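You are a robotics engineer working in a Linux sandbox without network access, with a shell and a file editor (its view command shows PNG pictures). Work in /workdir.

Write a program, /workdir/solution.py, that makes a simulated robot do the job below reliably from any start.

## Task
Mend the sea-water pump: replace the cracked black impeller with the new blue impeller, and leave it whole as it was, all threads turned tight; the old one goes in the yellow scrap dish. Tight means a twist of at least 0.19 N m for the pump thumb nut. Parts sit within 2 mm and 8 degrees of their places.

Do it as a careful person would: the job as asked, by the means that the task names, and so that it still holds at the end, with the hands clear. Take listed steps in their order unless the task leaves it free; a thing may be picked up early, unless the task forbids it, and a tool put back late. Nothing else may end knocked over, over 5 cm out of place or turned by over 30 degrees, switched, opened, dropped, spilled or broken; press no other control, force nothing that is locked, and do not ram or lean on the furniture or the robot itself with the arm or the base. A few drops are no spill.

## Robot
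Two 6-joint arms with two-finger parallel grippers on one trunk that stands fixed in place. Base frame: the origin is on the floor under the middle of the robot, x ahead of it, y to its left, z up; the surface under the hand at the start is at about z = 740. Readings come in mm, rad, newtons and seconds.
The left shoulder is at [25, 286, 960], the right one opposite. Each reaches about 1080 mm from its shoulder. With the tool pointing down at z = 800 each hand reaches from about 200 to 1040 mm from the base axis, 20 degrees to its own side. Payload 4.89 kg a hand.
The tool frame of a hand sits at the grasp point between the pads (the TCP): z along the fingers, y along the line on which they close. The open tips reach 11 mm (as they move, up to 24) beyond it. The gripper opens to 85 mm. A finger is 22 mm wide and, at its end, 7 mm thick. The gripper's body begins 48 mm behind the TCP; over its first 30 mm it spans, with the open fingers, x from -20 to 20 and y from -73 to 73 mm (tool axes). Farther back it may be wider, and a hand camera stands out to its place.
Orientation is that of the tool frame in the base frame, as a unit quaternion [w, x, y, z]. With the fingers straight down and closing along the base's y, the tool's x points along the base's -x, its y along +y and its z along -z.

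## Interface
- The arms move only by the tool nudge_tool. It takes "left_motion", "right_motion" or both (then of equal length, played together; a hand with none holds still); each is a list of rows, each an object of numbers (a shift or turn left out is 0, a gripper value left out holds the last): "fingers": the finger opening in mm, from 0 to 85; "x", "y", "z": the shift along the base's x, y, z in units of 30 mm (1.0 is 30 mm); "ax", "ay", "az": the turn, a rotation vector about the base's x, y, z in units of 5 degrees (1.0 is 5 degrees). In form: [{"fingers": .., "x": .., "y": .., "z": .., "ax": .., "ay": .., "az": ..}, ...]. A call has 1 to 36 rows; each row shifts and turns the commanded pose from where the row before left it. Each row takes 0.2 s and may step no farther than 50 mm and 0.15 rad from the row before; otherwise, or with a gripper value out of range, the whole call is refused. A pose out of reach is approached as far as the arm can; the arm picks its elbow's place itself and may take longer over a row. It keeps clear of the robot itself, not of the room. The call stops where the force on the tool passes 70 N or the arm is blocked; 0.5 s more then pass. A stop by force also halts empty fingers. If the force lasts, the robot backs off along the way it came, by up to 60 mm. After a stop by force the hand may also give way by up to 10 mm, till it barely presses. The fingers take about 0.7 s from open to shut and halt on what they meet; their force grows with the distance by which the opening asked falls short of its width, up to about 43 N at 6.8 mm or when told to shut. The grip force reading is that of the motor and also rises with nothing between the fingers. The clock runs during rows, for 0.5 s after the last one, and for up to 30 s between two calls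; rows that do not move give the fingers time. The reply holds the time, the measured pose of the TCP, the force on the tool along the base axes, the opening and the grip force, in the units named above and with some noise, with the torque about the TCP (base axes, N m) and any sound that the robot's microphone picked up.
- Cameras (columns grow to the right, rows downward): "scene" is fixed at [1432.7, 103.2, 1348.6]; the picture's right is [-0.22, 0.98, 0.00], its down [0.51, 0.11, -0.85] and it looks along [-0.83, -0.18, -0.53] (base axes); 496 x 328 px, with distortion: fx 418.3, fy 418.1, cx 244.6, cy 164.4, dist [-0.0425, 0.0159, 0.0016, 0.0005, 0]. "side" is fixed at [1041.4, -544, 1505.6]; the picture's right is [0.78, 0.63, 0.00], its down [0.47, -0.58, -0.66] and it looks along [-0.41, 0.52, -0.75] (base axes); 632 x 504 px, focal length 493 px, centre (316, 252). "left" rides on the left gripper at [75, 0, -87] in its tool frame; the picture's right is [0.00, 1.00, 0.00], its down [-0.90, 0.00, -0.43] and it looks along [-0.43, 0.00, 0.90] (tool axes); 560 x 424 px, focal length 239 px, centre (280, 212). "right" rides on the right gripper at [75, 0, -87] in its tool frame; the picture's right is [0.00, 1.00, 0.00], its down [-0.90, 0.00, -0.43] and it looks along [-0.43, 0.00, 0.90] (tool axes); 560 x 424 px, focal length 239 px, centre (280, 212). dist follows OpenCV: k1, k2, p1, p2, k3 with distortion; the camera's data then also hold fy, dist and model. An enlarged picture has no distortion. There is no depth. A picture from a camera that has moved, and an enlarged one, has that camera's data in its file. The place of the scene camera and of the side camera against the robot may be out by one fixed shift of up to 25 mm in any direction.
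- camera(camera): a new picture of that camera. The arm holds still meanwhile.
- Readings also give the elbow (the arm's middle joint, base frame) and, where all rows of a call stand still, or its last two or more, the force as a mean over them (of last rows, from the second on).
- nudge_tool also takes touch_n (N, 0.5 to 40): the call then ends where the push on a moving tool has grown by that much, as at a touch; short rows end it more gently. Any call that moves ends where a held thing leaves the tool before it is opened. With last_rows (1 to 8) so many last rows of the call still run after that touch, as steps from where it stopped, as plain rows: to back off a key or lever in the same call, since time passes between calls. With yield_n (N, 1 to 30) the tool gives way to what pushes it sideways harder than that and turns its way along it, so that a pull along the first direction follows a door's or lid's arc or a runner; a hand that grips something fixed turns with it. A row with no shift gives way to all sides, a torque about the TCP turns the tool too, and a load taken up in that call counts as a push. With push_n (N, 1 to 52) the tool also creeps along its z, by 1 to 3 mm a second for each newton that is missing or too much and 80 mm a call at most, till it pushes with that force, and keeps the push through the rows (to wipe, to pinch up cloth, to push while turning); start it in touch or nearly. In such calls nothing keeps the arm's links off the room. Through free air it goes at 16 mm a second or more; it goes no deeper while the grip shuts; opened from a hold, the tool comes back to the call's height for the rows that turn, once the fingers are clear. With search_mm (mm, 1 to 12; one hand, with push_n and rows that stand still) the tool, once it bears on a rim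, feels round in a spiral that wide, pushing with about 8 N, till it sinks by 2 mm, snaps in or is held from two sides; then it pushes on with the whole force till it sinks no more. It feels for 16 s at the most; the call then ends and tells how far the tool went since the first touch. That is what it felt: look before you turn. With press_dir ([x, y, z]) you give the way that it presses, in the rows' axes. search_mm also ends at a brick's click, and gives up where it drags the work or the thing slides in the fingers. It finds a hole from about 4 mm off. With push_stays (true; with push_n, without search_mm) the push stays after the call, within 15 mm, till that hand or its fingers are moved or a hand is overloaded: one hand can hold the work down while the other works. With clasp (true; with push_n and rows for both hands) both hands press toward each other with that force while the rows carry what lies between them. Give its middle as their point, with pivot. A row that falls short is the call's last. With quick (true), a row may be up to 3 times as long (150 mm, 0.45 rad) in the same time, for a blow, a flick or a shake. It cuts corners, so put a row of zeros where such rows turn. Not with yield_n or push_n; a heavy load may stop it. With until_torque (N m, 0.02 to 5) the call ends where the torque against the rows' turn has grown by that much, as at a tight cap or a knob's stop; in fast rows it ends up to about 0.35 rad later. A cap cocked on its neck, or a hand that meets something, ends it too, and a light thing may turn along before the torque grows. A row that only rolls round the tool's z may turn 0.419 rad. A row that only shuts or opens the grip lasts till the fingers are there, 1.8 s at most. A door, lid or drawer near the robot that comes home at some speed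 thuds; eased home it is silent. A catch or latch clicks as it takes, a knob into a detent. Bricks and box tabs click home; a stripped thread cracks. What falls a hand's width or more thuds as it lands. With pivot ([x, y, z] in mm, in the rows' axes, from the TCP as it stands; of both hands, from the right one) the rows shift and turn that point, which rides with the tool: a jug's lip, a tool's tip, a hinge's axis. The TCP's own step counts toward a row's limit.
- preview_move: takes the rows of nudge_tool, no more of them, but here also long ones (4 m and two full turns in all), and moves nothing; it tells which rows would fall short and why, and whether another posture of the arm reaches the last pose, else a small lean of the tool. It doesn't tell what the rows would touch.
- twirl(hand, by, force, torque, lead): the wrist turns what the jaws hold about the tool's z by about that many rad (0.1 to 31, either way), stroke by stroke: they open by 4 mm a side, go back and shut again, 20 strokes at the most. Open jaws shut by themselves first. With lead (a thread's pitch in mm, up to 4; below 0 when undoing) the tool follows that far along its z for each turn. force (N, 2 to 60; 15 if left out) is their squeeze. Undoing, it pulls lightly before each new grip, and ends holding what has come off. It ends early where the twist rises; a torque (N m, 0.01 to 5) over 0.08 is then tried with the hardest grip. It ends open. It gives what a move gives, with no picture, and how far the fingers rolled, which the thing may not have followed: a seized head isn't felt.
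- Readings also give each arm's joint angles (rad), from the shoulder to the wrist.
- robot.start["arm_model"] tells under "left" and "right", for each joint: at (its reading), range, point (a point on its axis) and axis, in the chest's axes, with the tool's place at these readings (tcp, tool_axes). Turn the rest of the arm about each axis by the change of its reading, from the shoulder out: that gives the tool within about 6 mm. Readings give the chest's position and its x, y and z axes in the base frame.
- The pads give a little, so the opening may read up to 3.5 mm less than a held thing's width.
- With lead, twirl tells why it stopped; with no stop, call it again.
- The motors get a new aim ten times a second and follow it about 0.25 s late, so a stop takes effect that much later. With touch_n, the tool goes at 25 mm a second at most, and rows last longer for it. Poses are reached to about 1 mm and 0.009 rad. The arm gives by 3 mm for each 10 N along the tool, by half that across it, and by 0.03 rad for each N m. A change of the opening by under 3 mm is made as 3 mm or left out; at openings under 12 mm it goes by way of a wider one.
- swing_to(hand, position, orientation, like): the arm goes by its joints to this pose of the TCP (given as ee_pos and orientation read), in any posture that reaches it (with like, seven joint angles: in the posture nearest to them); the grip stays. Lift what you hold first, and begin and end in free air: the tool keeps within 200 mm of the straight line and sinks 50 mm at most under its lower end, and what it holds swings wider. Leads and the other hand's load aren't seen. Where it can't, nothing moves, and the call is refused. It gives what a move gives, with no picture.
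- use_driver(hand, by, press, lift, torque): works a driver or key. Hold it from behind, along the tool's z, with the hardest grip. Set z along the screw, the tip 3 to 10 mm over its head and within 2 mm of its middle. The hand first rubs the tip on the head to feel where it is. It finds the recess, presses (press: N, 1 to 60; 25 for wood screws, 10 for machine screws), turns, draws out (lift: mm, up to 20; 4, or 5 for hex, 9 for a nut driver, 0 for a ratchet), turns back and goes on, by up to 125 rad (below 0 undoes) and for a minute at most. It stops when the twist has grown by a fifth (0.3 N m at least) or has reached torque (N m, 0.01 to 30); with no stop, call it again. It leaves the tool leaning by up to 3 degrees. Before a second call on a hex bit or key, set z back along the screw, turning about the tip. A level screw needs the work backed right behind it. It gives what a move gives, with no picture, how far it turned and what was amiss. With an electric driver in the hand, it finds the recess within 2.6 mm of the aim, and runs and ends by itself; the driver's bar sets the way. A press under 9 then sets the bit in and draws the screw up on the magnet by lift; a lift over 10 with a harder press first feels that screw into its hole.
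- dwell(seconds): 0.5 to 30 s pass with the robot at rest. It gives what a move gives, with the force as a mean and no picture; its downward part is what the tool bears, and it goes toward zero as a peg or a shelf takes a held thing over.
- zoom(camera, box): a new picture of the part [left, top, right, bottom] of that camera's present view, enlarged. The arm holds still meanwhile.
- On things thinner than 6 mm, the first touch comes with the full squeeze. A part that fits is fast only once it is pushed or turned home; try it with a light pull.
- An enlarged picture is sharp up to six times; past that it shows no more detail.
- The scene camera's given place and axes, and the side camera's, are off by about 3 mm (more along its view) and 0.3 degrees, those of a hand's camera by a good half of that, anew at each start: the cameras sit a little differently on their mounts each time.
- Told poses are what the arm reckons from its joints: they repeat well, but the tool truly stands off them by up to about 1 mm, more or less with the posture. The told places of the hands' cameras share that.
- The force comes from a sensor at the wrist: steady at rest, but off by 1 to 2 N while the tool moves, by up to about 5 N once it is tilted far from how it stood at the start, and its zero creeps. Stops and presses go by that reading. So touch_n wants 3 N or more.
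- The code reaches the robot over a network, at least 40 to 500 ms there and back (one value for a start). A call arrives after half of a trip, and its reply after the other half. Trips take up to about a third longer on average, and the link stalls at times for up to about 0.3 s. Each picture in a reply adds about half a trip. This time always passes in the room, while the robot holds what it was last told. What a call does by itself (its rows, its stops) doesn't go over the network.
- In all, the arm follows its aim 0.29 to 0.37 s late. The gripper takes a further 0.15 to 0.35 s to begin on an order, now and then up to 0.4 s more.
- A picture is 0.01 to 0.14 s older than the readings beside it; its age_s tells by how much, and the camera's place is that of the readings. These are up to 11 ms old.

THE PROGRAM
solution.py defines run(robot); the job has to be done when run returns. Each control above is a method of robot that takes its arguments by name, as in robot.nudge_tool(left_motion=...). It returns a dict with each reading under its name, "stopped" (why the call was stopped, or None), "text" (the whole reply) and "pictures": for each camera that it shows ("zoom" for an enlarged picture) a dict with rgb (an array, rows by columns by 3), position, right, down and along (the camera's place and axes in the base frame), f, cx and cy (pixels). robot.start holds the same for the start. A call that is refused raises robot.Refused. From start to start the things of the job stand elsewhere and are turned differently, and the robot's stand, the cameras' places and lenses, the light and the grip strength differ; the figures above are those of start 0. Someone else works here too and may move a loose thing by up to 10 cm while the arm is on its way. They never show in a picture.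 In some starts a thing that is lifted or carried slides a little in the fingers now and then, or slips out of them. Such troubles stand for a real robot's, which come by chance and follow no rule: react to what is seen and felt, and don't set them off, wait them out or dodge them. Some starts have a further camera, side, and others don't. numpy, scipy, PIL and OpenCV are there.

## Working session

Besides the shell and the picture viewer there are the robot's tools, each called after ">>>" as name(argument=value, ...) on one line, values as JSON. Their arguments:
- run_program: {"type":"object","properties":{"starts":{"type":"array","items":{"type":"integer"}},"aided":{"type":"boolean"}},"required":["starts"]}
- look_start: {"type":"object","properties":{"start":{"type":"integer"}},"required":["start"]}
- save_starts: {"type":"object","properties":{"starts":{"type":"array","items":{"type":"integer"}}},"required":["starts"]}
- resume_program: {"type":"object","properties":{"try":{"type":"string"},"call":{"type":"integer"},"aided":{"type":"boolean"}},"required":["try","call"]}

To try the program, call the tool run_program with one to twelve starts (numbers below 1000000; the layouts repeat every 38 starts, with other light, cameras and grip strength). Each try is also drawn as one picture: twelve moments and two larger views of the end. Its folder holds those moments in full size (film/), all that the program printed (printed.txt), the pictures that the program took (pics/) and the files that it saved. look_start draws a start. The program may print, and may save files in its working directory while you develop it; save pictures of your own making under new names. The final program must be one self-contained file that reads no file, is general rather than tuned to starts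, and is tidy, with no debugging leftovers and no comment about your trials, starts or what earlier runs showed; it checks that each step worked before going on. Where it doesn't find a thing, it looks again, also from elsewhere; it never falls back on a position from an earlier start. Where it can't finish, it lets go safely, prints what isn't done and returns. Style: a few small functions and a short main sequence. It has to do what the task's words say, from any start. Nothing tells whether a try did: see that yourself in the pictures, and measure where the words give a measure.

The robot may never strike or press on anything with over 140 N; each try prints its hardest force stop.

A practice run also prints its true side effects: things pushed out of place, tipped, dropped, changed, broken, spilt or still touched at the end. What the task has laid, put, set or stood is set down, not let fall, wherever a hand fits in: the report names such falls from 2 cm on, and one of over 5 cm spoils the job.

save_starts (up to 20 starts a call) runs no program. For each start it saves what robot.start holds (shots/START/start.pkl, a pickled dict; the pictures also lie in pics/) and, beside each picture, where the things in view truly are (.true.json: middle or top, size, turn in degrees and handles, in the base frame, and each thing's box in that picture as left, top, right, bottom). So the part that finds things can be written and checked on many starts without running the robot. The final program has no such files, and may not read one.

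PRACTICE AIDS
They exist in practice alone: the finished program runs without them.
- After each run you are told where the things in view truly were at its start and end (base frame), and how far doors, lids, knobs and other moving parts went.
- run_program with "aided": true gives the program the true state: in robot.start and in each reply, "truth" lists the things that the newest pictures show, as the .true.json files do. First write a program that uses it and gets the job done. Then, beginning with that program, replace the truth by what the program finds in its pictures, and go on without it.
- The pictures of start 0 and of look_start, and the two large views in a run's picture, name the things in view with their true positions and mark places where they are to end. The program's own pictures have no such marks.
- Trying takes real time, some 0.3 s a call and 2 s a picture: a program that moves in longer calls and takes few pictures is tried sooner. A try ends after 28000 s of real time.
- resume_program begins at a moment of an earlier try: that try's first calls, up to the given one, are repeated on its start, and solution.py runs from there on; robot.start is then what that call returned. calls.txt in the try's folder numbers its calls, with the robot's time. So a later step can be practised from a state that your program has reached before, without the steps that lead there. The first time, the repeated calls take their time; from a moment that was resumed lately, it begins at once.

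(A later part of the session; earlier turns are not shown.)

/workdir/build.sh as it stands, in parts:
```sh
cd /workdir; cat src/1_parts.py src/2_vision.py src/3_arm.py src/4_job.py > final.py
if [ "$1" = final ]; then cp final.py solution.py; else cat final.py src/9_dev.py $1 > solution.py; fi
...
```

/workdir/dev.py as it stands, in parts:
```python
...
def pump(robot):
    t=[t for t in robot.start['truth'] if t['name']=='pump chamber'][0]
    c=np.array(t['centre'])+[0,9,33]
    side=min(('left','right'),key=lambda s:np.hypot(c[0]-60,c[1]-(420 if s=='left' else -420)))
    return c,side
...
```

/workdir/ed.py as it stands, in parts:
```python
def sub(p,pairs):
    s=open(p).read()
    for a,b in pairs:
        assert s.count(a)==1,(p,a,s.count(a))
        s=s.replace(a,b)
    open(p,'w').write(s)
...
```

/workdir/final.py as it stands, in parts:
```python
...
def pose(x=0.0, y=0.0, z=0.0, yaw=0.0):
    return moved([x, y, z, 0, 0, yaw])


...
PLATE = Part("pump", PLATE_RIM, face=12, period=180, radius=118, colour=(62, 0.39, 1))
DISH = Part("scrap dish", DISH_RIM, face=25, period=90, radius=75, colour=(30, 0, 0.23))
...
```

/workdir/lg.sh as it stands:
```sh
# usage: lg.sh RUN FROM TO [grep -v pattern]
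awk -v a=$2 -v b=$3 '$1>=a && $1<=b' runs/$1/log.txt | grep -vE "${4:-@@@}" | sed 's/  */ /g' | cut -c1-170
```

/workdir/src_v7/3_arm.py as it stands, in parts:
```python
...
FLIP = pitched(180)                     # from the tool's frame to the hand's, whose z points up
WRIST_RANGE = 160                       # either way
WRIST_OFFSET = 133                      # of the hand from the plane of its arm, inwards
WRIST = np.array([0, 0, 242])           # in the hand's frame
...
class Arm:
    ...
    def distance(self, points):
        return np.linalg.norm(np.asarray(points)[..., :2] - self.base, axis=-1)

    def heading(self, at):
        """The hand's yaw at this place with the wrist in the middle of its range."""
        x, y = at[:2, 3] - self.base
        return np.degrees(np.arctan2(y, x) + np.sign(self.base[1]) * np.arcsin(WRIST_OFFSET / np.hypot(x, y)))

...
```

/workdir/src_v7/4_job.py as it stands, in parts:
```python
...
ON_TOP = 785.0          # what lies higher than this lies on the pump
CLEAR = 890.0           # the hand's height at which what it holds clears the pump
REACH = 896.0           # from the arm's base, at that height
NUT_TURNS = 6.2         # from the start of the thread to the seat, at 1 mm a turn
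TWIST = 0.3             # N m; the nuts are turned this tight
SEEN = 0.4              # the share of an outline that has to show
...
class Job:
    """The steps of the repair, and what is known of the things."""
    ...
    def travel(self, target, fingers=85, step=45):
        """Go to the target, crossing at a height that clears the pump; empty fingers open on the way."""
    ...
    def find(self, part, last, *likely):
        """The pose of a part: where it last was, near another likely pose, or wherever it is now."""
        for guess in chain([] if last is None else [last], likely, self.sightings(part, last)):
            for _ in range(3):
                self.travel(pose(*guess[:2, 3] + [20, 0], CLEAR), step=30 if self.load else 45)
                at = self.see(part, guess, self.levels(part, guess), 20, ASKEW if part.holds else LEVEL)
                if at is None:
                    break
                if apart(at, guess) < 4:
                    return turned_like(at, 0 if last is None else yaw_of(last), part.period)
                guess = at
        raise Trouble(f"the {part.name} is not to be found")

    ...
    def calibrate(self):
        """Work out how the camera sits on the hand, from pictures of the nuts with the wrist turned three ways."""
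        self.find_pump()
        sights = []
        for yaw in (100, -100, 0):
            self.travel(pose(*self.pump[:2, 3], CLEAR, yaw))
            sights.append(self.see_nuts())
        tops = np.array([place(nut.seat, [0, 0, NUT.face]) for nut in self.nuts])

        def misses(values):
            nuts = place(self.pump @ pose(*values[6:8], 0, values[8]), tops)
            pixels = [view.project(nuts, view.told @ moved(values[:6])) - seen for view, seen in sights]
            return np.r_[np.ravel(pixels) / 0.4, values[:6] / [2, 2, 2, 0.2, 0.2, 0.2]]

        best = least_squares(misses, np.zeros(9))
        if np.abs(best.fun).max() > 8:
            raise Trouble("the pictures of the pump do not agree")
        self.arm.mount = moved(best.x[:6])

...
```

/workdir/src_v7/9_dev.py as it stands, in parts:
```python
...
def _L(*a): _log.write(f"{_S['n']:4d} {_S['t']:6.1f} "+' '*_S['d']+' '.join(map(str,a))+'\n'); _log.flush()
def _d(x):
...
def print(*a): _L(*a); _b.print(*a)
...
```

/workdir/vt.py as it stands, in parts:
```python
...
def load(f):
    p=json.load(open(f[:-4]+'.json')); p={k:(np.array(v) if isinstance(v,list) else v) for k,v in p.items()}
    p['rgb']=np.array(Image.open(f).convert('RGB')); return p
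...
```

>>> run_program(starts=[201,204,212,213,214,215,216,217,218,219,220,221])

```text
start 201: the program ran to its end; ended at 858 s after 436 calls; force stops 0; side effects: none; picture: runs/045_start201/film.png
truly, at the start (base frame, mm): new blue impeller middle [672.0, 220.0, 760.0], turned -136.0 degrees; pump chamber middle [795.0, 46.0, 808.0], turned 180.0 degrees; pump cover middle [795.0, 46.0, 830.0], turned -180.0 degrees; pump thumb nut middle [795.0, 16.0, 833.0], turned -180.0 degrees; pump thumb nut middle [829.0, 74.0, 833.0], turned -180.0 degrees; pump thumb nut middle [761.0, 74.0, 833.0], turned -180.0 degrees; yellow scrap dish inside top [495.0, 60.0, 753.0], turned -180.0 degrees; pump leaflet middle [809.0, -213.0, 873.0], turned -179.0 degrees; yellow scrap dish middle [495.0, 60.0, 761.0], turned -180.0 degrees
truly, at the end (base frame, mm): new blue impeller middle [794.0, 57.0, 806.0], turned -120.0 degrees; pump chamber middle [794.0, 47.0, 808.0], turned -179.0 degrees; pump cover middle [794.0, 48.0, 830.0], turned 180.0 degrees; pump thumb nut middle [794.0, 18.0, 833.0], turned 82.0 degrees; pump thumb nut middle [828.0, 76.0, 833.0], turned 64.0 degrees; pump thumb nut middle [760.0, 76.0, 833.0], turned 51.0 degrees; cracked black impeller middle [497.0, 62.0, 764.0], turned 180.0 degrees; yellow scrap dish inside top [495.0, 61.0, 753.0], turned 180.0 degrees; yellow scrap dish middle [495.0, 61.0, 761.0], turned 180.0 degrees
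truly, parts that move: blue mailer left front ear turns from 90 (shut) to 0 (open) degrees: -0 at the start, -0 to -0 on the way, -0 at the end; blue mailer front wall turns from 90 (shut) to 0 (open) degrees: 0 at the start, 0 to 0 on the way, 0 at the end; blue mailer right front ear turns from 90 (shut) to 0 (open) degrees: -0 at the start, -0 to -0 on the way, -0 at the end
The pump is mended.

start 204: the program ran to its end; ended at 989 s after 428 calls; force stops 0; side effects: none; picture: runs/045_start204/film.png
truly, at the start (base frame, mm): new blue impeller middle [644.0, -1.0, 760.0], turned 158.0 degrees; pump chamber middle [795.0, -104.0, 808.0], turned 180.0 degrees; pump cover middle [795.0, -104.0, 830.0], turned -180.0 degrees; pump thumb nut middle [795.0, -134.0, 833.0], turned -180.0 degrees; pump thumb nut middle [829.0, -76.0, 833.0], turned -180.0 degrees; pump thumb nut middle [761.0, -76.0, 833.0], turned -180.0 degrees; yellow scrap dish inside top [495.0, -90.0, 753.0], turned -180.0 degrees; yellow scrap dish middle [495.0, -90.0, 761.0], turned -180.0 degrees; pump leaflet middle [837.0, -371.0, 873.0], turned -175.0 degrees; pump pedestal middle [795.0, -95.0, 793.0], turned -180.0 degrees
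truly, at the end (base frame, mm): new blue impeller middle [794.0, -94.0, 806.0], turned 180.0 degrees; pump chamber middle [795.0, -104.0, 808.0], turned 180.0 degrees; pump cover middle [795.0, -104.0, 830.0], turned 180.0 degrees; pump thumb nut middle [794.0, -133.0, 833.0], turned 69.0 degrees; pump thumb nut middle [828.0, -75.0, 833.0], turned 66.0 degrees; pump thumb nut middle [761.0, -75.0, 833.0], turned 81.0 degrees; cracked black impeller middle [494.0, -92.0, 764.0], turned 180.0 degrees; yellow scrap dish inside top [495.0, -89.0, 753.0], turned 180.0 degrees; yellow scrap dish middle [495.0, -89.0, 761.0], turned 180.0 degrees
The pump is mended.

start 212: the program ran to its end; ended at 1225 s after 501 calls; force stops 0; side effects: none; picture: runs/045_start212/film.png
truly, at the start (base frame, mm): new blue impeller middle [653.0, 123.0, 760.0], turned 16.0 degrees; pump chamber middle [795.0, -54.0, 808.0], turned 180.0 degrees; pump cover middle [795.0, -54.0, 830.0], turned 180.0 degrees; pump thumb nut middle [795.0, -84.0, 833.0], turned 180.0 degrees; pump thumb nut middle [829.0, -26.0, 833.0], turned 180.0 degrees; pump thumb nut middle [761.0, -26.0, 833.0], turned 180.0 degrees; yellow scrap dish inside top [495.0, -40.0, 753.0], turned 180.0 degrees; pump leaflet middle [745.0, -320.0, 873.0], turned -179.0 degrees; pump pedestal middle [795.0, -45.0, 793.0], turned 180.0 degrees; yellow scrap dish middle [495.0, -40.0, 761.0], turned 180.0 degrees
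truly, at the end (base frame, mm): new blue impeller middle [793.0, -46.0, 806.0], turned 0.0 degrees; pump chamber middle [793.0, -55.0, 808.0], turned -179.0 degrees; pump cover middle [792.0, -56.0, 830.0], turned 180.0 degrees; pump thumb nut middle [793.0, -85.0, 833.0], turned 85.0 degrees; pump thumb nut middle [827.0, -27.0, 833.0], turned 61.0 degrees; pump thumb nut middle [759.0, -27.0, 833.0], turned -37.0 degrees; cracked black impeller middle [494.0, -41.0, 764.0], turned 180.0 degrees; yellow scrap dish inside top [494.0, -41.0, 753.0], turned 180.0 degrees; yellow scrap dish middle [494.0, -41.0, 761.0], turned 180.0 degrees
Trouble: a part slipped out of the fingers.
Trouble: a part slipped out of the fingers.
Trouble: the thumb nut is not upright in the fingers.
Trouble: the thumb nut is not upright in the fingers.
The pump is mended.

start 213: the program ran to its end; ended at 1053 s after 483 calls; force stops 0; side effects: none; picture: runs/045_start213/film.png
truly, at the start (base frame, mm): new blue impeller middle [676.0, 27.0, 760.0], turned 53.0 degrees; pump chamber middle [795.0, -104.0, 808.0], turned 180.0 degrees; pump cover middle [795.0, -104.0, 830.0], turned 180.0 degrees; pump thumb nut middle [795.0, -134.0, 833.0], turned 180.0 degrees; pump thumb nut middle [829.0, -76.0, 833.0], turned 180.0 degrees; pump thumb nut middle [761.0, -76.0, 833.0], turned 180.0 degrees; yellow scrap dish inside top [495.0, -90.0, 753.0], turned 180.0 degrees; pump leaflet middle [820.0, -370.0, 873.0], turned 174.0 degrees; yellow scrap dish middle [495.0, -90.0, 761.0], turned 180.0 degrees; pump pedestal middle [795.0, -95.0, 793.0], turned 180.0 degrees; pump kit board middle [795.0, -70.0, 744.0], turned 180.0 degrees
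truly, at the end (base frame, mm): new blue impeller middle [795.0, -95.0, 806.0], turned 59.0 degrees; pump chamber middle [796.0, -104.0, 808.0], turned 180.0 degrees; pump cover middle [795.0, -104.0, 830.0], turned 180.0 degrees; pump thumb nut middle [795.0, -134.0, 833.0], turned 85.0 degrees; pump thumb nut middle [829.0, -75.0, 833.0], turned 66.0 degrees; pump thumb nut middle [762.0, -75.0, 833.0], turned 5.0 degrees; cracked black impeller middle [497.0, -90.0, 764.0], turned 180.0 degrees; yellow scrap dish inside top [495.0, -90.0, 753.0], turned 180.0 degrees; yellow scrap dish middle [495.0, -90.0, 761.0], turned 180.0 degrees
Trouble: a part slipped out of the fingers.
Trouble: a part slipped out of the fingers.
Trouble: the thumb nut is not in the fingers.
The pump is mended.

start 214: the program ran to its end; ended at 1001 s after 439 calls; force stops 0; side effects: none; picture: runs/045_start214/film.png
truly, at the start (base frame, mm): new blue impeller middle [604.0, 71.0, 760.0], turned 127.0 degrees; pump chamber middle [795.0, -4.0, 808.0], turned 180.0 degrees; pump cover middle [795.0, -4.0, 830.0], turned 180.0 degrees; pump thumb nut middle [795.0, -34.0, 833.0], turned 180.0 degrees; pump thumb nut middle [829.0, 24.0, 833.0], turned 180.0 degrees; pump thumb nut middle [761.0, 24.0, 833.0], turned 180.0 degrees; yellow scrap dish inside top [495.0, 10.0, 753.0], turned 180.0 degrees; pump leaflet middle [741.0, -266.0, 873.0], turned 176.0 degrees; yellow scrap dish middle [495.0, 10.0, 761.0], turned 180.0 degrees
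truly, at the end (base frame, mm): new blue impeller middle [794.0, 6.0, 806.0], turned 120.0 degrees; pump chamber middle [795.0, -4.0, 808.0], turned 180.0 degrees; pump cover middle [794.0, -3.0, 830.0], turned -180.0 degrees; pump thumb nut middle [794.0, -34.0, 833.0], turned 85.0 degrees; pump thumb nut middle [828.0, 25.0, 833.0], turned 63.0 degrees; pump thumb nut middle [761.0, 25.0, 833.0], turned 70.0 degrees; cracked black impeller middle [494.0, 11.0, 764.0], turned -180.0 degrees; yellow scrap dish inside top [495.0, 10.0, 753.0], turned 180.0 degrees; yellow scrap dish middle [495.0, 10.0, 761.0], turned 180.0 degrees
Trouble: the thumb nut has moved.
The pump is mended.

start 215: the program ran to its end; ended at 820 s after 420 calls; force stops 0; side effects: none; picture: runs/045_start215/film.png
truly, at the start (base frame, mm): new blue impeller middle [559.0, 40.0, 760.0], turned 85.0 degrees; pump chamber middle [795.0, -104.0, 808.0], turned 180.0 degrees; pump cover middle [795.0, -104.0, 830.0], turned 180.0 degrees; pump thumb nut middle [795.0, -134.0, 833.0], turned 180.0 degrees; pump thumb nut middle [829.0, -76.0, 833.0], turned 180.0 degrees; pump thumb nut middle [761.0, -76.0, 833.0], turned 180.0 degrees; yellow scrap dish inside top [495.0, -90.0, 753.0], turned 180.0 degrees; pump leaflet middle [846.0, -377.0, 873.0], turned 178.0 degrees
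truly, at the end (base frame, mm): new blue impeller middle [795.0, -96.0, 806.0], turned 120.0 degrees; pump chamber middle [795.0, -105.0, 808.0], turned -180.0 degrees; pump cover middle [794.0, -105.0, 830.0], turned 180.0 degrees; pump thumb nut middle [795.0, -135.0, 833.0], turned 81.0 degrees; pump thumb nut middle [828.0, -76.0, 833.0], turned 80.0 degrees; pump thumb nut middle [761.0, -76.0, 833.0], turned 70.0 degrees; cracked black impeller middle [495.0, -91.0, 764.0], turned -180.0 degrees; yellow scrap dish inside top [495.0, -91.0, 753.0], turned 180.0 degrees; yellow scrap dish middle [495.0, -91.0, 761.0], turned 180.0 degrees
The pump is mended.

start 216: the program ran to its end; ended at 895 s after 449 calls; force stops 0; side effects: none; picture: runs/045_start216/film.png
truly, at the start (base frame, mm): new blue impeller middle [630.0, 113.0, 760.0], turned 143.0 degrees; pump chamber middle [795.0, -54.0, 808.0], turned 180.0 degrees; pump cover middle [795.0, -54.0, 830.0], turned 180.0 degrees; pump thumb nut middle [795.0, -84.0, 833.0], turned 180.0 degrees; pump thumb nut middle [829.0, -26.0, 833.0], turned 180.0 degrees; pump thumb nut middle [761.0, -26.0, 833.0], turned 180.0 degrees; yellow scrap dish inside top [495.0, -40.0, 753.0], turned 180.0 degrees; pump leaflet middle [766.0, -326.0, 873.0], turned -174.0 degrees; yellow scrap dish middle [495.0, -40.0, 761.0], turned 180.0 degrees; pump pedestal middle [795.0, -45.0, 793.0], turned 180.0 degrees
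truly, at the end (base frame, mm): new blue impeller middle [796.0, -45.0, 806.0], turned 120.0 degrees; pump chamber middle [796.0, -54.0, 808.0], turned -180.0 degrees; pump cover middle [796.0, -54.0, 830.0], turned -180.0 degrees; pump thumb nut middle [796.0, -84.0, 833.0], turned 69.0 degrees; pump thumb nut middle [829.0, -25.0, 833.0], turned 63.0 degrees; pump thumb nut middle [762.0, -25.0, 833.0], turned 66.0 degrees; cracked black impeller middle [495.0, -40.0, 764.0], turned -180.0 degrees; yellow scrap dish inside top [496.0, -40.0, 753.0], turned 180.0 degrees; yellow scrap dish middle [496.0, -40.0, 761.0], turned 180.0 degrees
Trouble: the chamber has slid in the fingers.
The pump is mended.

start 217: the program ran to its end; ended at 919 s after 468 calls; force stops 0; side effects: none; picture: runs/045_start217/film.png
truly, at the start (base frame, mm): new blue impeller middle [747.0, 14.0, 760.0], turned -112.0 degrees; pump chamber middle [895.0, -104.0, 808.0], turned 180.0 degrees; pump cover middle [895.0, -104.0, 830.0], turned -180.0 degrees; pump thumb nut middle [895.0, -134.0, 833.0], turned -180.0 degrees; pump thumb nut middle [929.0, -76.0, 833.0], turned -180.0 degrees; pump thumb nut middle [861.0, -76.0, 833.0], turned -180.0 degrees; yellow scrap dish inside top [595.0, -90.0, 753.0], turned -180.0 degrees; yellow scrap dish middle [595.0, -90.0, 761.0], turned -180.0 degrees; pump leaflet middle [770.0, -371.0, 873.0], turned -175.0 degrees
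truly, at the end (base frame, mm): new blue impeller middle [899.0, -94.0, 806.0], turned 1.0 degrees; pump chamber middle [899.0, -103.0, 808.0], turned -178.0 degrees; pump cover middle [900.0, -103.0, 830.0], turned -179.0 degrees; pump thumb nut middle [900.0, -133.0, 833.0], turned 83.0 degrees; pump thumb nut middle [933.0, -74.0, 833.0], turned 86.0 degrees; pump thumb nut middle [865.0, -75.0, 833.0], turned 62.0 degrees; cracked black impeller middle [595.0, -92.0, 764.0], turned -120.0 degrees; yellow scrap dish inside top [595.0, -91.0, 753.0], turned -180.0 degrees; yellow scrap dish middle [595.0, -91.0, 761.0], turned -180.0 degrees
Trouble: something is in the way of the fingers.
The pump is mended.

start 218: the program ran to its end; ended at 943 s after 437 calls; force stops 0; side effects: none; picture: runs/045_start218/film.png
truly, at the start (base frame, mm): new blue impeller middle [588.0, 181.0, 760.0], turned 25.0 degrees; pump chamber middle [795.0, -4.0, 808.0], turned 180.0 degrees; pump cover middle [795.0, -4.0, 830.0], turned 180.0 degrees; pump thumb nut middle [795.0, -34.0, 833.0], turned 180.0 degrees; pump thumb nut middle [829.0, 24.0, 833.0], turned 180.0 degrees; pump thumb nut middle [761.0, 24.0, 833.0], turned 180.0 degrees; yellow scrap dish inside top [495.0, 10.0, 753.0], turned 180.0 degrees; pump leaflet middle [862.0, -258.0, 873.0], turned 178.0 degrees; yellow scrap dish middle [495.0, 10.0, 761.0], turned 180.0 degrees
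truly, at the end (base frame, mm): new blue impeller middle [793.0, 5.0, 806.0], turned 0.0 degrees; pump chamber middle [793.0, -5.0, 808.0], turned 180.0 degrees; pump cover middle [793.0, -5.0, 830.0], turned -180.0 degrees; pump thumb nut middle [793.0, -34.0, 833.0], turned 84.0 degrees; pump thumb nut middle [827.0, 24.0, 833.0], turned 46.0 degrees; pump thumb nut middle [760.0, 24.0, 833.0], turned 72.0 degrees; cracked black impeller middle [493.0, 9.0, 764.0], turned -180.0 degrees; yellow scrap dish inside top [494.0, 10.0, 753.0], turned 180.0 degrees; yellow scrap dish middle [494.0, 10.0, 761.0], turned 180.0 degrees
The pump is mended.

start 219: the program ran to its end; ended at 907 s after 427 calls; force stops 0; side effects: none; picture: runs/045_start219/film.png
truly, at the start (base frame, mm): new blue impeller middle [550.0, 46.0, 760.0], turned -55.0 degrees; pump chamber middle [795.0, -104.0, 808.0], turned 180.0 degrees; pump cover middle [795.0, -104.0, 830.0], turned 180.0 degrees; pump thumb nut middle [795.0, -134.0, 833.0], turned 180.0 degrees; pump thumb nut middle [829.0, -76.0, 833.0], turned 180.0 degrees; pump thumb nut middle [761.0, -76.0, 833.0], turned 180.0 degrees; yellow scrap dish inside top [495.0, -90.0, 753.0], turned 180.0 degrees; pump leaflet middle [756.0, -369.0, 873.0], turned -179.0 degrees; yellow scrap dish middle [495.0, -90.0, 761.0], turned 180.0 degrees; pump pedestal middle [795.0, -95.0, 793.0], turned 180.0 degrees; pump kit board middle [795.0, -70.0, 744.0], turned 180.0 degrees
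truly, at the end (base frame, mm): new blue impeller middle [794.0, -96.0, 806.0], turned 0.0 degrees; pump chamber middle [794.0, -105.0, 808.0], turned 180.0 degrees; pump cover middle [795.0, -105.0, 830.0], turned 180.0 degrees; pump thumb nut middle [794.0, -135.0, 833.0], turned 65.0 degrees; pump thumb nut middle [828.0, -77.0, 833.0], turned 77.0 degrees; pump thumb nut middle [760.0, -76.0, 833.0], turned 66.0 degrees; cracked black impeller middle [495.0, -92.0, 764.0], turned 179.0 degrees; yellow scrap dish inside top [495.0, -91.0, 753.0], turned 180.0 degrees; yellow scrap dish middle [495.0, -91.0, 761.0], turned 180.0 degrees
The pump is mended.

start 220: the program ran to its end; ended at 944 s after 460 calls; force stops 0; side effects: none; picture: runs/045_start220/film.png
truly, at the start (base frame, mm): new blue impeller middle [618.0, 17.0, 760.0], turned -10.0 degrees; pump chamber middle [845.0, -104.0, 808.0], turned 180.0 degrees; pump cover middle [845.0, -104.0, 830.0], turned 180.0 degrees; pump thumb nut middle [845.0, -134.0, 833.0], turned 180.0 degrees; pump thumb nut middle [879.0, -76.0, 833.0], turned 180.0 degrees; pump thumb nut middle [811.0, -76.0, 833.0], turned 180.0 degrees; yellow scrap dish inside top [545.0, -90.0, 753.0], turned 180.0 degrees; pump leaflet middle [826.0, -364.0, 873.0], turned 179.0 degrees; yellow scrap dish middle [545.0, -90.0, 761.0], turned 180.0 degrees; pump kit board middle [845.0, -70.0, 744.0], turned 180.0 degrees; pump pedestal middle [845.0, -95.0, 793.0], turned 180.0 degrees
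truly, at the end (base frame, mm): new blue impeller middle [843.0, -96.0, 806.0], turned 0.0 degrees; pump chamber middle [844.0, -106.0, 808.0], turned 180.0 degrees; pump cover middle [844.0, -106.0, 830.0], turned 180.0 degrees; pump thumb nut middle [843.0, -135.0, 833.0], turned 83.0 degrees; pump thumb nut middle [877.0, -77.0, 833.0], turned 61.0 degrees; pump thumb nut middle [810.0, -77.0, 833.0], turned 81.0 degrees; cracked black impeller middle [544.0, -91.0, 764.0], turned 180.0 degrees; yellow scrap dish inside top [544.0, -91.0, 753.0], turned 180.0 degrees; yellow scrap dish middle [544.0, -91.0, 761.0], turned 180.0 degrees
Trouble: the new impeller has slid in the fingers.
The pump is mended.

start 221: the program ran to its end; ended at 1058 s after 490 calls; force stops 0; side effects: none; picture: runs/045_start221/film.png
truly, at the start (base frame, mm): new blue impeller middle [600.0, 115.0, 760.0], turned -52.0 degrees; pump chamber middle [795.0, -4.0, 808.0], turned 180.0 degrees; pump cover middle [795.0, -4.0, 830.0], turned 180.0 degrees; pump thumb nut middle [795.0, -34.0, 833.0], turned 180.0 degrees; pump thumb nut middle [829.0, 24.0, 833.0], turned 180.0 degrees; pump thumb nut middle [761.0, 24.0, 833.0], turned 180.0 degrees; yellow scrap dish inside top [495.0, 10.0, 753.0], turned 180.0 degrees; pump leaflet middle [753.0, -251.0, 873.0], turned 180.0 degrees; yellow scrap dish middle [495.0, 10.0, 761.0], turned 180.0 degrees
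truly, at the end (base frame, mm): new blue impeller middle [795.0, 4.0, 806.0], turned -60.0 degrees; pump chamber middle [796.0, -5.0, 808.0], turned -180.0 degrees; pump cover middle [795.0, -5.0, 830.0], turned 180.0 degrees; pump thumb nut middle [795.0, -34.0, 833.0], turned 21.0 degrees; pump thumb nut middle [829.0, 24.0, 833.0], turned 44.0 degrees; pump thumb nut middle [761.0, 24.0, 833.0], turned 64.0 degrees; cracked black impeller middle [496.0, 9.0, 764.0], turned 180.0 degrees; yellow scrap dish inside top [495.0, 10.0, 753.0], turned 180.0 degrees; yellow scrap dish middle [495.0, 10.0, 761.0], turned 180.0 degrees
Trouble: a part slipped out of the fingers.
Trouble: a part slipped out of the fingers.
Trouble: the thumb nut is not upright in the fingers.
Trouble: the thumb nut is not upright in the fingers.
The pump is mended.
```

```bash
cd /workdir && for s in 212 213 217 221; do echo == $s; grep -n "Trouble" runs/045_start$s/log.txt | cut -c1-120; done; n=$(grep "Trouble" runs/045_start217/log.txt | awk '{print $1}'); sh lg.sh 045_start217 $((n-8)) $((n+14)) 'find_pump|find pump|match pump'
```

```text
== 212
83:  43  117.3  Trouble: a part slipped out of the fingers.
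110:  59  166.5  Trouble: a part slipped out of the fingers.
137:  75  220.3  Trouble: the thumb nut is not upright in the fingers.
167:  90  268.7  Trouble: the thumb nut is not upright in the fingers.
== 213
77:  46  112.5  Trouble: a part slipped out of the fingers.
164:  93  235.1  Trouble: a part slipped out of the fingers.
187: 104  268.4  Trouble: the thumb nut is not in the fingers.
== 217
47:  32   47.7  Trouble: something is in the way of the fingers.
== 221
136:  73  198.0  Trouble: a part slipped out of the fingers.
163:  89  241.7  Trouble: a part slipped out of the fingers.
188: 102  265.8  Trouble: the thumb nut is not upright in the fingers.
220: 119  303.1  Trouble: the thumb nut is not upright in the fingers.
 24 35.2 match thumb nut r 12 (<861.1 -77.2 824.8 y12.9> 0.74) 0.1s
 24 35.2 match thumb nut r 12 (<894.8 -135.7 824.8 y12.9> 0.84) 0.1s
 24 35.2 match thumb nut r 12 (<928.7 -77.1 824.5 y12.8> 0.79) 0.1s
 25 38.2 . r 9 [85] [894.1, -97.7, 889.9] y-100.1 F[0.0, -0.1, 0.2] T0.0 w85.2 g0.1 e[0.1,-1.0,-0.1] s17 
 26 38.2 match thumb nut r 12 (<860.8 -75.7 824.3 y12.9> 0.70) 0.1s
 26 38.2 match thumb nut r 12 (<894.6 -134.1 824.6 y12.9> 0.84) 0.1s
 26 38.2 match thumb nut r 12 (<928.3 -75.6 824.7 y12.8> 0.78) 0.1s
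 27 40.6 . r 6 [85] [893.3, -96.6, 889.7] y0.4 F[-0.9, -0.4, -0.4] T0.01 w85.2 g0.0 e[-0.7,0.1,-0.3] s0 
 28 40.6 match thumb nut r 12 (<860.1 -76.8 824.6 y-2.2> 0.87) 0.1s
 28 40.6 match thumb nut r 12 (<893.9 -135.3 824.4 y12.8> 0.84) 0.1s
 28 40.6 match thumb nut r 12 (<927.6 -76.9 824.7 y12.9> 0.87) 0.1s
 28 40.6 < calibrate None pump <894.0 -96.7 749.0 y0.0> mount [ 0.25 1.32 -0.99 -0.01 -0. -0.22]
 28 40.6 > attempt pull_within_reach
 28 40.6 > pull_within_reach
 28 40.6 > excess
 29 42.1 . r 1 [85] [911.8, -98.1, 888.9] y0.1 F[-0.2, -0.7, -0.3] T-0.01 w85.2 g0.0 e[-2.2,-1.4,-1.1] s20 
 30 42.1 < find <894.8 -96.0 749.0 y0.2> 
 30 42.1 < excess 40.77 
 31 44.2 . r 4 [70] [911.7, -97.9, 889.5] y13.2 F[0.0, -0.4, -0.1] T0.0 w70.4 g0.2 e[34.6,-12.0,-0.5] s38 ['right hand out of reach, approached as far as the arm can: row
 32 47.7 . r 13 {'touch_n': 6} [881.8, -87.2, 856.3] y60.5 F[0.0, -0.6, 2.0] T-0.01 w70.4 g0.3 STOP the force on the tool changed by as much 
 32 47.7 Trouble: something is in the way of the fingers.
 33 49.4 . r 1 [78.4] [883.0, -87.2, 854.7] y60.5 F[-0.7, 0.3, -0.6] T0.01 w78.4 g0.1 e[1.2,0.0,-1.6] s0 
 34 50.5 . r 2 [882.7, -87.4, 889.0] y60.5 F[0.2, 0.1, -0.5] T0.0 w78.4 g0.0 e[0.9,-0.2,-1.0] s17 
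 34 50.5 > pull_within_reach
 34 50.5 > excess
 35 52.1 . r 4 [85] [908.1, -94.0, 888.2] y-0.2 F[-0.3, 0.3, 0.1] T0.0 w85.2 g0.0 e[-6.7,2.0,-1.8] s34 ['right hand out of reach, approached as far as the arm can: row 4 
 36 52.1 < find <894.7 -96.2 749.0 y0.2> 
 36 52.1 < excess 40.63 
 37 54.2 . r 4 [70] [876.9, -87.3, 890.1] y60.1 F[0.0, 0.2, 0.0] T0.0 w70.4 g0.1 e[-0.1,-1.2,0.1] s32 
 38 56.8 . r 9 {'touch_n': 6} [876.9, -86.8, 849.0] y60.1 F[-0.4, 0.0, 0.8] T0.01 w70.4 g0.1 e[-0.1,-0.7,0.0] s5 
 39 62.6 . r 1 [50] [876.6, -86.7, 849.0] y60.1 F[-3.7, 1.7, 0.9] T0.0 w62.1 g50.6 e[-0.4,-0.6,0.0] s0 
 40 66.1 . r 14 [844.6, -89.1, 848.8] y60.4 F[26.1, 0.7, -3.8] T0.16 w61.5 g50.4 e[7.8,-3.7,-0.2] s3 
 41 67.4 . r 3 [835.4, -87.9, 848.7] y60.3 F[21.1, -5.9, -3.6] T-0.03 w61.5 g51.0 e[6.8,-5.5,-0.3] s3 
 42 68.4 . r 1 [835.4, -87.8, 848.8] y60.3 F[16.0, -9.5, -1.7] T0.12 w61.5 g50.5 e[5.8,-7.3,-0.2] s2 
 43 70.0 . r 4 [835.4, -87.9, 848.8] y60.3 F[1.5, 4.5, -1.4] T-0.06 w61.5 g50.8 e[-0.0,-0.1,-0.2] s2 
 44 72.1 . r 1 [70] [835.4, -88.0, 848.9] y60.4 F[0.2, 0.0, 0.0] T0.01 w70.7 g0.0 e[-0.0,-0.2,-0.1] s0 
 44 72.1 > excess
 45 73.0 . r 1 [834.5, -89.1, 889.4] y60.3 F[-0.9, -0.2, -0.4] T0.0 w70.7 g0.0 e[-0.9,-1.3,-0.6] s41 
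 46 74.8 . r 4 [85] [873.1, -98.4, 890.0] y-0.0 F[0.0, -0.2, -0.1] T-0.01 w85.2 g0.1 e[-1.0,-2.2,0.0] s40 
```

```bash
cd /workdir && grep -H "out of reach" runs/038_*/log.txt runs/042_*/log.txt runs/045_*/log.txt | sed 's/  */ /g; s/runs\///; s/\/log.txt//' | cut -c1-150 | sed "s/\['right hand out.*//; s/\['left hand out.*//" | head -70; grep -m1 -h "out of reach" runs/045_start217/log.txt
```

```text
042_start141: 29 50.6 . r 1 [85] [908.7, -93.7, 889.5] y-0.2 F[-0.2, -0.1, -0.6] T0.0 w85.3 g0.2 e[-3.9,-0.3,-0.5] s20 
045_start217: 23 35.2 . r 6 [85] [911.4, -97.8, 890.3] y80.0 F[0.1, 0.0, -0.1] T0.0 w85.2 g0.1 e[17.4,-1.1,0.3] s20 
045_start217: 31 44.2 . r 4 [70] [911.7, -97.9, 889.5] y13.2 F[0.0, -0.4, -0.1] T0.0 w70.4 g0.2 e[34.6,-12.0,-0.5] s38 
045_start217: 35 52.1 . r 4 [85] [908.1, -94.0, 888.2] y-0.2 F[-0.3, 0.3, 0.1] T0.0 w85.2 g0.0 e[-6.7,2.0,-1.8] s34 
045_start217: 461 911.6 . r 3 [85] [909.2, -97.2, 889.4] y0.3 F[0.0, 0.4, 1.0] T0.01 w84.8 g0.2 e[-5.6,-1.2,-0.6] s41 
045_start217: 463 913.1 . r 1 [85] [911.0, -97.3, 890.2] y-0.2 F[0.2, 0.9, 0.0] T0.02 w84.8 g0.1 e[-7.9,-2.4,0.2] s10 
  23   35.2   . r 6 [85]  [911.4, -97.8, 890.3] y80.0 F[0.1, 0.0, -0.1] T0.0 w85.2 g0.1 e[17.4,-1.1,0.3] s20 ['right hand out of reach, approached as far as the arm can: row 5 (row ']
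```

```bash
cd /workdir && sh lg.sh 045_start212 38 105 'find_pump|find pump|match pump|lift_off_seat|free_spot' | cut -c1-150
```

```text
 38 103.6 . r 16 [31] [759.8, -26.1, 859.0] y-140.6 F[-0.5, -0.6, 0.0] T0.01 w30.8 g0.0 e[0.1,-0.2,-0.0] s2 
 39 108.3 . r 16 [12] [760.0, -26.1, 861.6] y179.8 F[-0.6, 0.0, -0.8] T0.01 w24.4 g42.7 e[0.3,-0.2,0.2] s2 
 40 110.2 . r 4 {'touch_n': 5} [759.8, -26.1, 866.8] y179.7 F[-0.7, -0.5, -0.9] T-0.01 w24.4 g43.0 e[0.1,-0.2,-0.2] s1 
 40 110.2 < unscrew None 
 41 111.9 . r 3 {'touch_n': 30} [759.9, -26.2, 881.2] y179.7 F[0.2, -0.5, -0.9] T-0.01 w24.4 g43.0 e[0.2,-0.3,0.2] s5 
 42 113.2 . r 1 [759.8, -26.1, 890.1] y179.7 F[-0.3, -0.3, -0.4] T-0.01 w24.4 g42.8 e[0.1,-0.2,0.1] s9 
 42 113.2 < pick_up None held <0.1 0.0 -28.4 y-0.0 t0.1>
 42 113.2 > lay_aside
 42 113.2 > set_down <763.6 83.4 749.0 y0.0>
 42 113.2 > best_hold thumb nut0 <763.6 83.4 749.0 y0.0>
 42 113.2 < best_hold <763.6 83.4 776.5 y0.0> 
 43 117.3 . r 12 [763.4, 82.6, 890.1] y-0.2 F[-0.5, -0.4, 0.4] T0.01 w11.6 g0.1 STOP the held thing left the tool; the comman ['heard: thud']
 43 117.3 Trouble: a part slipped out of the fingers.
 44 119.2 . r 1 [35] [763.4, 82.4, 889.9] y-0.3 F[-0.7, -0.5, 0.2] T0.01 w34.8 g0.0 e[0.0,-0.2,-0.2] s0 
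 44 119.2 > take_off thumb nut0
 45 121.3 . r 5 [85] [623.7, -15.8, 1029.8] y-0.3 F[0.1, -0.3, -0.1] T0.0 w85.2 g0.1 e[0.3,-0.4,-0.2] s44 
 46 121.3 > pick_up thumb nut0
 46 121.3 > find thumb nut <763.3 82.4 749.0 y-0.2> <759.7 -25.9 826.0 y0.0>
 47 124.5 . r 6 [85] [783.0, 82.0, 890.2] y-0.2 F[-0.2, -0.1, 0.1] T0.0 w85.2 g0.0 e[-0.3,-0.4,0.2] s39 
 48 124.5 loose thumb nut (749.00) [763.34 82.43] (<772.5 68.6 753.5 y-86.1 t38.4> 0.20) 7.9s
 49 134.9 . r 3 [85] [779.4, -27.0, 890.0] y0.1 F[-0.4, -0.2, 0.0] T0.01 w85.2 g0.0 e[-0.3,-1.1,-0.0] s36 
 50 134.9 loose thumb nut (826.00 837.00) [759.66 -25.89] (<746.2 -15.5 864.2 y5.3 t48.9> 0.30) 9.4s
 51 147.1 . r 5 [85] [663.3, -16.0, 1029.9] y0.2 F[-0.2, -0.1, -0.3] T0.0 w85.2 g0.1 e[-0.1,-0.6,-0.1] s36 
 53 150.3 . r 5 [85] [803.7, 48.1, 890.4] y0.3 F[-0.2, 0.0, -0.1] T0.0 w85.2 g0.1 e[-0.4,0.1,0.4] s42 
 54 150.3 loose thumb nut (749.00) [784.08 47.99] (<784.2 47.5 764.0 y-174.7 t180.0> 0.73) 1.6s
 54 150.3 < find <784.2 47.5 764.0 y5.3 t180.0> 
 54 150.3 > grasp thumb nut0 <784.2 47.5 764.0 y5.3 t180.0>
 54 150.3 > best_hold thumb nut0 <784.2 47.5 764.0 y5.3 t180.0>
 54 150.3 < best_hold <783.9 51.3 775.4 y-85.0 t18.0> 
 55 155.5 . r 5 [35] [783.2, 60.3, 890.0] y-84.8 F[0.3, -0.3, -0.1] T0.0 w35.2 g0.0 e[0.1,-0.2,0.0] s24 
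 56 160.3 . r 18 {'touch_n': 6} [783.1, 61.0, 804.0] y-84.8 F[0.0, 0.3, 0.1] T0.01 w35.2 g0.1 e[-0.0,0.5,0.1] s5 
 57 162.7 . r 6 {'touch_n': 6} [784.0, 51.2, 775.9] y-84.8 F[-0.2, 0.4, -0.2] T0.03 w35.2 g0.1 e[0.1,-0.1,0.5] s5 
 58 164.4 . r 1 [12] [783.7, 51.2, 775.1] y-84.8 F[0.1, 0.6, -0.2] T0.01 w24.1 g43.3 e[-0.2,-0.1,-0.3] s0 
 58 164.4 < grasp None 
 59 166.5 . r 5 [784.0, 51.5, 889.9] y-84.8 F[-0.3, -0.1, -0.5] T0.0 w12.0 g0.0 STOP the held thing left the tool; the comman 
 59 166.5 Trouble: a part slipped out of the fingers.
 60 168.5 . r 1 [35] [784.1, 51.4, 889.6] y-84.8 F[-0.3, -0.1, -0.6] T0.01 w35.2 g0.2 e[0.1,-0.1,-0.3] s0 
 60 168.5 > take_off thumb nut0
 61 171.4 . r 9 [85] [623.3, -15.3, 1029.4] y-0.1 F[-0.1, -0.2, -0.2] T0.0 w85.2 g0.0 e[-0.1,0.1,-0.6] s45 
 62 171.4 > pick_up thumb nut0
 62 171.4 > find thumb nut <784.0 51.4 749.0 y95.3> <759.7 -25.9 826.0 y0.0>
 63 174.6 . r 6 [85] [803.7, 50.8, 889.1] y-0.1 F[-0.4, 0.0, -0.3] T0.02 w85.2 g0.1 e[-0.3,-0.6,-0.9] s40 
 64 174.6 loose thumb nut (749.00) [784.01 51.38] (<791.6 78.8 757.5 y14.9 t20.4> 0.38) 8.9s
 65 186.7 . r 2 [85] [779.5, -24.9, 889.7] y-0.2 F[-0.1, 0.1, 0.0] T0.01 w85.2 g0.1 e[-0.2,1.0,-0.3] s41 
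 66 186.7 loose thumb nut (826.00 837.00) [759.66 -25.89] (<746.7 -15.1 863.8 y2.7 t49.3> 0.29) 10.6s
 67 201.2 . r 5 [85] [664.5, -15.6, 1029.9] y-0.2 F[-0.3, -0.4, -0.1] T0.0 w85.2 g0.1 e[1.1,-0.2,-0.1] s36 
 69 204.3 . r 5 [85] [811.3, 74.9, 890.4] y-0.1 F[-0.2, -0.2, -0.2] T0.01 w85.2 g0.1 e[-0.2,0.1,0.4] s45 
 70 204.3 loose thumb nut (749.00) [791.45 74.76] (<792.2 75.2 764.0 y179.9 t179.8> 0.83) 1.6s
 70 204.3 < find <792.2 75.2 764.0 y-90.1 t179.8> 
 70 204.3 > grasp thumb nut0 <792.2 75.2 764.0 y-90.1 t179.8>
 70 204.3 > best_hold thumb nut0 <792.2 75.2 764.0 y-90.1 t179.8>
 70 204.3 < best_hold <788.4 75.1 775.4 y0.0 t18.0> 
 71 208.7 . r 1 [35] [779.7, 75.0, 890.2] y-0.1 F[0.2, -0.1, 0.0] T0.0 w35.6 g0.0 e[0.6,-0.1,0.2] s32 
 72 213.4 . r 18 {'touch_n': 6} [779.5, 74.7, 803.4] y-0.2 F[-1.2, 0.7, 0.9] T-0.03 w35.6 g0.0 e[0.4,-0.4,-0.5] s5 
 73 215.9 . r 7 {'touch_n': 6} [788.7, 74.8, 774.6] y-0.2 F[-1.0, 0.6, 0.5] T-0.02 w35.6 g0.1 e[0.3,-0.3,-0.8] s4 
 74 218.1 . r 1 [12] [788.6, 74.9, 774.9] y-0.2 F[-1.0, 0.4, 1.0] T-0.03 w24.8 g42.7 e[0.2,-0.2,-0.5] s0 
 74 218.1 < grasp None 
 75 220.3 . r 5 [788.7, 75.1, 888.9] y-0.1 F[-0.3, 0.1, -0.8] T0.0 w24.4 g42.7 e[0.3,-0.0,-1.1] s23 
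 75 220.3 Trouble: the thumb nut is not upright in the fingers.
 75 220.3 > lay_aside
 75 220.3 > stand_up <721.4 83.6 749.0 y0.0>
 76 223.2 . r 9 [721.4, 83.4, 889.1] y132.8 F[0.3, 0.0, -0.2] T0.01 w24.4 g43.0 e[-0.0,-0.2,-0.9] s22 
 77 224.7 . r 2 [722.0, 83.4, 838.1] y132.8 F[0.0, -0.6, 0.1] T0.02 w24.4 g42.6 e[0.6,-0.2,-0.9] s25 
 78 227.6 . r 9 [708.9, 97.7, 794.3] y132.9 F[-1.3, 2.3, -1.1] T-0.1 w24.4 g42.9 e[1.3,-0.7,-0.8] s5 
 79 231.8 . r 18 {'touch_n': 4} [709.2, 97.6, 769.3] y132.9 F[-0.7, 2.3, 1.3] T-0.15 w24.4 g42.7 STOP the force on the tool changed by as much 
 80 233.6 . r 1 [35] [709.2, 97.7, 769.4] y133.2 F[0.0, 1.9, 1.4] T-0.18 w35.2 g0.1 e[0.0,0.1,0.1] s0 
 81 236.5 . r 9 [708.3, 98.7, 889.5] y133.2 F[-0.2, 0.1, 0.1] T0.0 w35.2 g0.1 e[-0.9,1.1,-0.5] s13 
 81 236.5 < stand_up None 
 81 236.5 > take_off thumb nut0
 82 239.9 . r 11 [85] [622.7, -15.4, 1029.0] y0.1 F[0.1, -0.1, -0.3] T0.0 w85.2 g0.0 e[-0.7,-0.0,-1.0] s40 
 83 239.9 > pick_up thumb nut0
 83 239.9 > find thumb nut <714.6 90.8 749.0 y-46.1> <759.7 -25.9 826.0 y0.0>
 84 243.7 . r 5 [85] [733.7, 90.9, 891.0] y0.1 F[0.0, -0.2, 0.2] T0.0 w85.2 g0.0 e[-0.9,0.1,1.0] s42 
 85 243.7 loose thumb nut (749.00) [714.64 90.84] (<712.5 90.2 761.4 y-135.9 t90.0> 0.58) 9.6s
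 85 243.7 < find <712.5 90.2 761.4 y44.5 t90.0> 
 85 243.7 > grasp thumb nut0 <712.5 90.2 761.4 y44.5 t90.0>
 85 243.7 > best_hold thumb nut0 <712.5 90.2 761.4 y44.5 t90.0>
 85 243.7 < best_hold <719.5 83.1 778.9 y135.0> 
 86 256.7 . r 7 [35] [717.7, 82.5, 890.4] y135.3 F[0.2, 0.5, 0.1] T0.02 w34.8 g0.1 e[-1.8,-0.6,0.4] s17 
 87 262.1 . r 17 {'touch_n': 6} [718.1, 82.5, 808.5] y135.2 F[0.3, 0.0, 0.2] T0.02 w34.8 g0.1 e[-1.4,-0.6,-0.4] s5 
 88 264.6 . r 7 {'touch_n': 6} [719.1, 82.5, 778.2] y135.2 F[0.0, 0.0, 0.3] T0.02 w34.8 g0.1 e[-0.4,-0.6,-0.7] s4 
 89 266.6 . r 1 [12] [719.0, 82.5, 778.2] y135.2 F[0.0, 0.1, 0.1] T0.02 w24.8 g43.1 e[-0.5,-0.6,-0.7] s0 
 89 266.6 < grasp None 
 90 268.7 . r 5 [719.3, 82.7, 889.1] y135.2 F[-0.1, -0.1, -0.8] T0.01 w24.8 g42.8 e[-0.2,-0.4,-0.9] s22 
 90 268.7 Trouble: the thumb nut is not upright in the fingers.
 90 268.7 > lay_aside
 90 268.7 > stand_up <778.4 80.6 749.0 y0.0>
 91 270.3 . r 2 [777.6, 80.4, 889.7] y131.3 F[-0.2, 0.0, -0.6] T0.0 w24.8 g42.7 e[-0.8,-0.2,-0.3] s29 
 92 272.0 . r 2 [778.2, 80.5, 837.5] y131.3 F[-0.1, 0.0, -0.4] T0.02 w24.8 g43.3 e[-0.2,-0.1,-1.5] s26 
 93 274.9 . r 9 [768.2, 92.6, 794.7] y131.2 F[-1.3, 2.2, -1.1] T-0.06 w24.8 g42.5 e[-0.3,0.5,-1.5] s5 
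 94 279.1 . r 18 {'touch_n': 4} [768.5, 92.4, 769.0] y131.1 F[-1.4, 3.1, 0.2] T-0.11 w24.8 g43.2 STOP the force on the tool changed by as much 
 95 280.9 . r 1 [35] [768.4, 92.4, 769.0] y131.2 F[-1.4, 2.7, 0.0] T-0.12 w35.2 g0.1 e[-0.1,0.0,0.0] s0 
 96 283.8 . r 9 [768.2, 92.8, 889.3] y131.3 F[0.1, 0.0, -0.3] T0.0 w35.6 g0.0 e[-0.3,0.4,-0.7] s13 
 96 283.8 < stand_up None 
 96 283.8 > take_off thumb nut0
 97 287.3 . r 12 [85] [622.9, -16.5, 1028.9] y0.1 F[0.0, -0.2, -0.1] T0.01 w84.8 g0.1 e[-0.5,-1.1,-1.1] s38 
 98 287.3 > pick_up thumb nut0
 98 287.3 > find thumb nut <775.7 83.9 749.0 y129.9> <759.7 -25.9 826.0 y0.0>
 99 290.4 . r 6 [85] [795.4, 84.2, 889.3] y0.1 F[-0.7, 0.2, 0.5] T0.01 w84.8 g0.0 e[-0.3,0.3,-0.7] s41 
 100 290.4 loose thumb nut (749.00) [775.73 83.93] (<774.4 83.7 749.0 y1.4> 0.80) 1.6s
 100 290.4 < find <774.4 83.7 749.0 y136.4> 
 100 290.4 > grasp thumb nut0 <774.4 83.7 749.0 y136.4>
 100 290.4 > best_hold thumb nut0 <774.4 83.7 749.0 y136.4>
 100 290.4 < best_hold <774.4 83.7 776.5 y0.0> 
 101 294.8 . r 1 [35] [774.4, 83.5, 889.4] y0.2 F[-0.2, -0.2, 0.1] T0.01 w35.6 g0.1 e[-0.0,-0.2,-0.6] s21 
 102 299.3 . r 17 {'touch_n': 6} [774.4, 83.3, 806.0] y0.2 F[-0.1, 0.0, 0.3] T0.02 w35.6 g0.0 e[-0.0,-0.4,-0.5] s5 
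 103 299.3 match thumb nut r 4 (<774.4 83.8 749.0 y1.6> 0.86) 0.2s
 104 302.8 . r 7 {'touch_n': 6} [773.8, 83.2, 776.2] y0.2 F[-0.5, 0.1, 0.5] T0.03 w35.6 g0.0 e[-0.6,-0.5,-0.3] s4 
 105 304.7 . r 1 [12] [773.8, 83.2, 776.3] y0.2 F[-0.2, -0.2, 0.5] T0.02 w24.8 g43.1 e[-0.6,-0.5,-0.2] s0 
 105 304.7 < grasp None 
```

```bash
cd /workdir && python3 - <<'E'
from ed import *
sub('src/3_arm.py',[('''    def heading(self, at):
''','''    def within_reach(self, at):
        """The pose, drawn towards the arm's base if it is too far from it."""
        return pose(*(at[:2, 3] - self.base) * min(REACH / self.distance(at[:3, 3]) - 1, 0)) @ at

    def heading(self, at):
'''),
('''WRIST_RANGE = 160                       # either way
''','''CLEAR = 890.0                           # the hand's height at which what it holds clears the pump
REACH = 896.0                           # from the arm's base, at that height
WRIST_RANGE = 160                       # either way
''')])
sub('src/4_job.py',[('''CLEAR = 890.0           # the hand's height at which what it holds clears the pump
REACH = 896.0           # from the arm's base, at that height
''',''),
('''                self.travel(pose(*guess[:2, 3] + [20, 0], CLEAR), step=30 if self.load else 45)
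''','''                self.travel(self.arm.within_reach(pose(*guess[:2, 3] + [20, 0], CLEAR)), step=30 if self.load else 45)
'''),
('''            self.travel(pose(*self.pump[:2, 3], CLEAR, yaw))
''','''            self.travel(self.arm.within_reach(pose(*self.pump[:2, 3], CLEAR, yaw)))
''')])
E
awk 'length>120' src/[1-4]*.py; python3 - <<'E'
import pickle,glob,json
import numpy as np
seen={}
for s in range(38):
    try: T=json.load(open(glob.glob(f'/workdir/shots/{s}/pics/*scene*.true.json')[0]))
    except Exception as e: print(s,e); continue
    T=T if isinstance(T,list) else T.get('things',T)
    for t in T:
        if t['name']=='pump cover': seen.setdefault(tuple(int(round(v)) for v in t['centre'][:2]),[]).append(s)
for k in sorted(seen): print(k,seen[k], round(min(np.hypot(k[0]-25,k[1]+9+286),np.hypot(k[0]-25,k[1]+9-286))))
E
cat > x9.py <<'E'
# someone moves things: the belief is shifted instead
_rng=np.random.default_rng()
def _jolt(at,lo=25,hi=100):
    a=_rng.uniform(0,2*np.pi); r=_rng.uniform(lo,hi); out=at@pose(yaw=_rng.uniform(-25,25)); out[:2,3]+=r*np.array([np.cos(a),np.sin(a)]); return out
_pu=Job.pick_up; _done=set()
def _pick_up(self,item):
    if not item.on_pump and item.at is not None and id(item) not in _done:
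        _done.add(id(item)); item.at=_jolt(item.at); _L('JOLT',item.part.name,_d(item.at))
    return _pu(self,item)
Job.pick_up=_pick_up
_fd=Job.find
def _find(self,part,last,*likely):
    if last is not None and (part is DISH and _rng.random()<.5 or part is PLATE and _rng.random()<.08):
        last=_jolt(last); _L('JOLT',part.name,_d(last))
    return _fd(self,part,last,*likely)
Job.find=_find
E
sh build.sh x9.py
```

```text
(795, -154) [7, 35] 783
(795, -104) [0, 10, 14, 17, 18, 21, 23, 25, 29] 793
(795, -54) [3, 22, 26] 807
(795, -4) [6, 9, 24, 28, 31] 820
(795, 46) [1, 4, 11, 33, 36] 804
(845, -154) [32] 832
(845, -104) [2, 30, 37] 842
(845, -54) [13, 16] 855
(845, -4) [5, 15, 20] 867
(845, 46) [8, 34] 852
(895, -154) [19] 881
(895, -104) [12, 27] 891
1021 final.py
```

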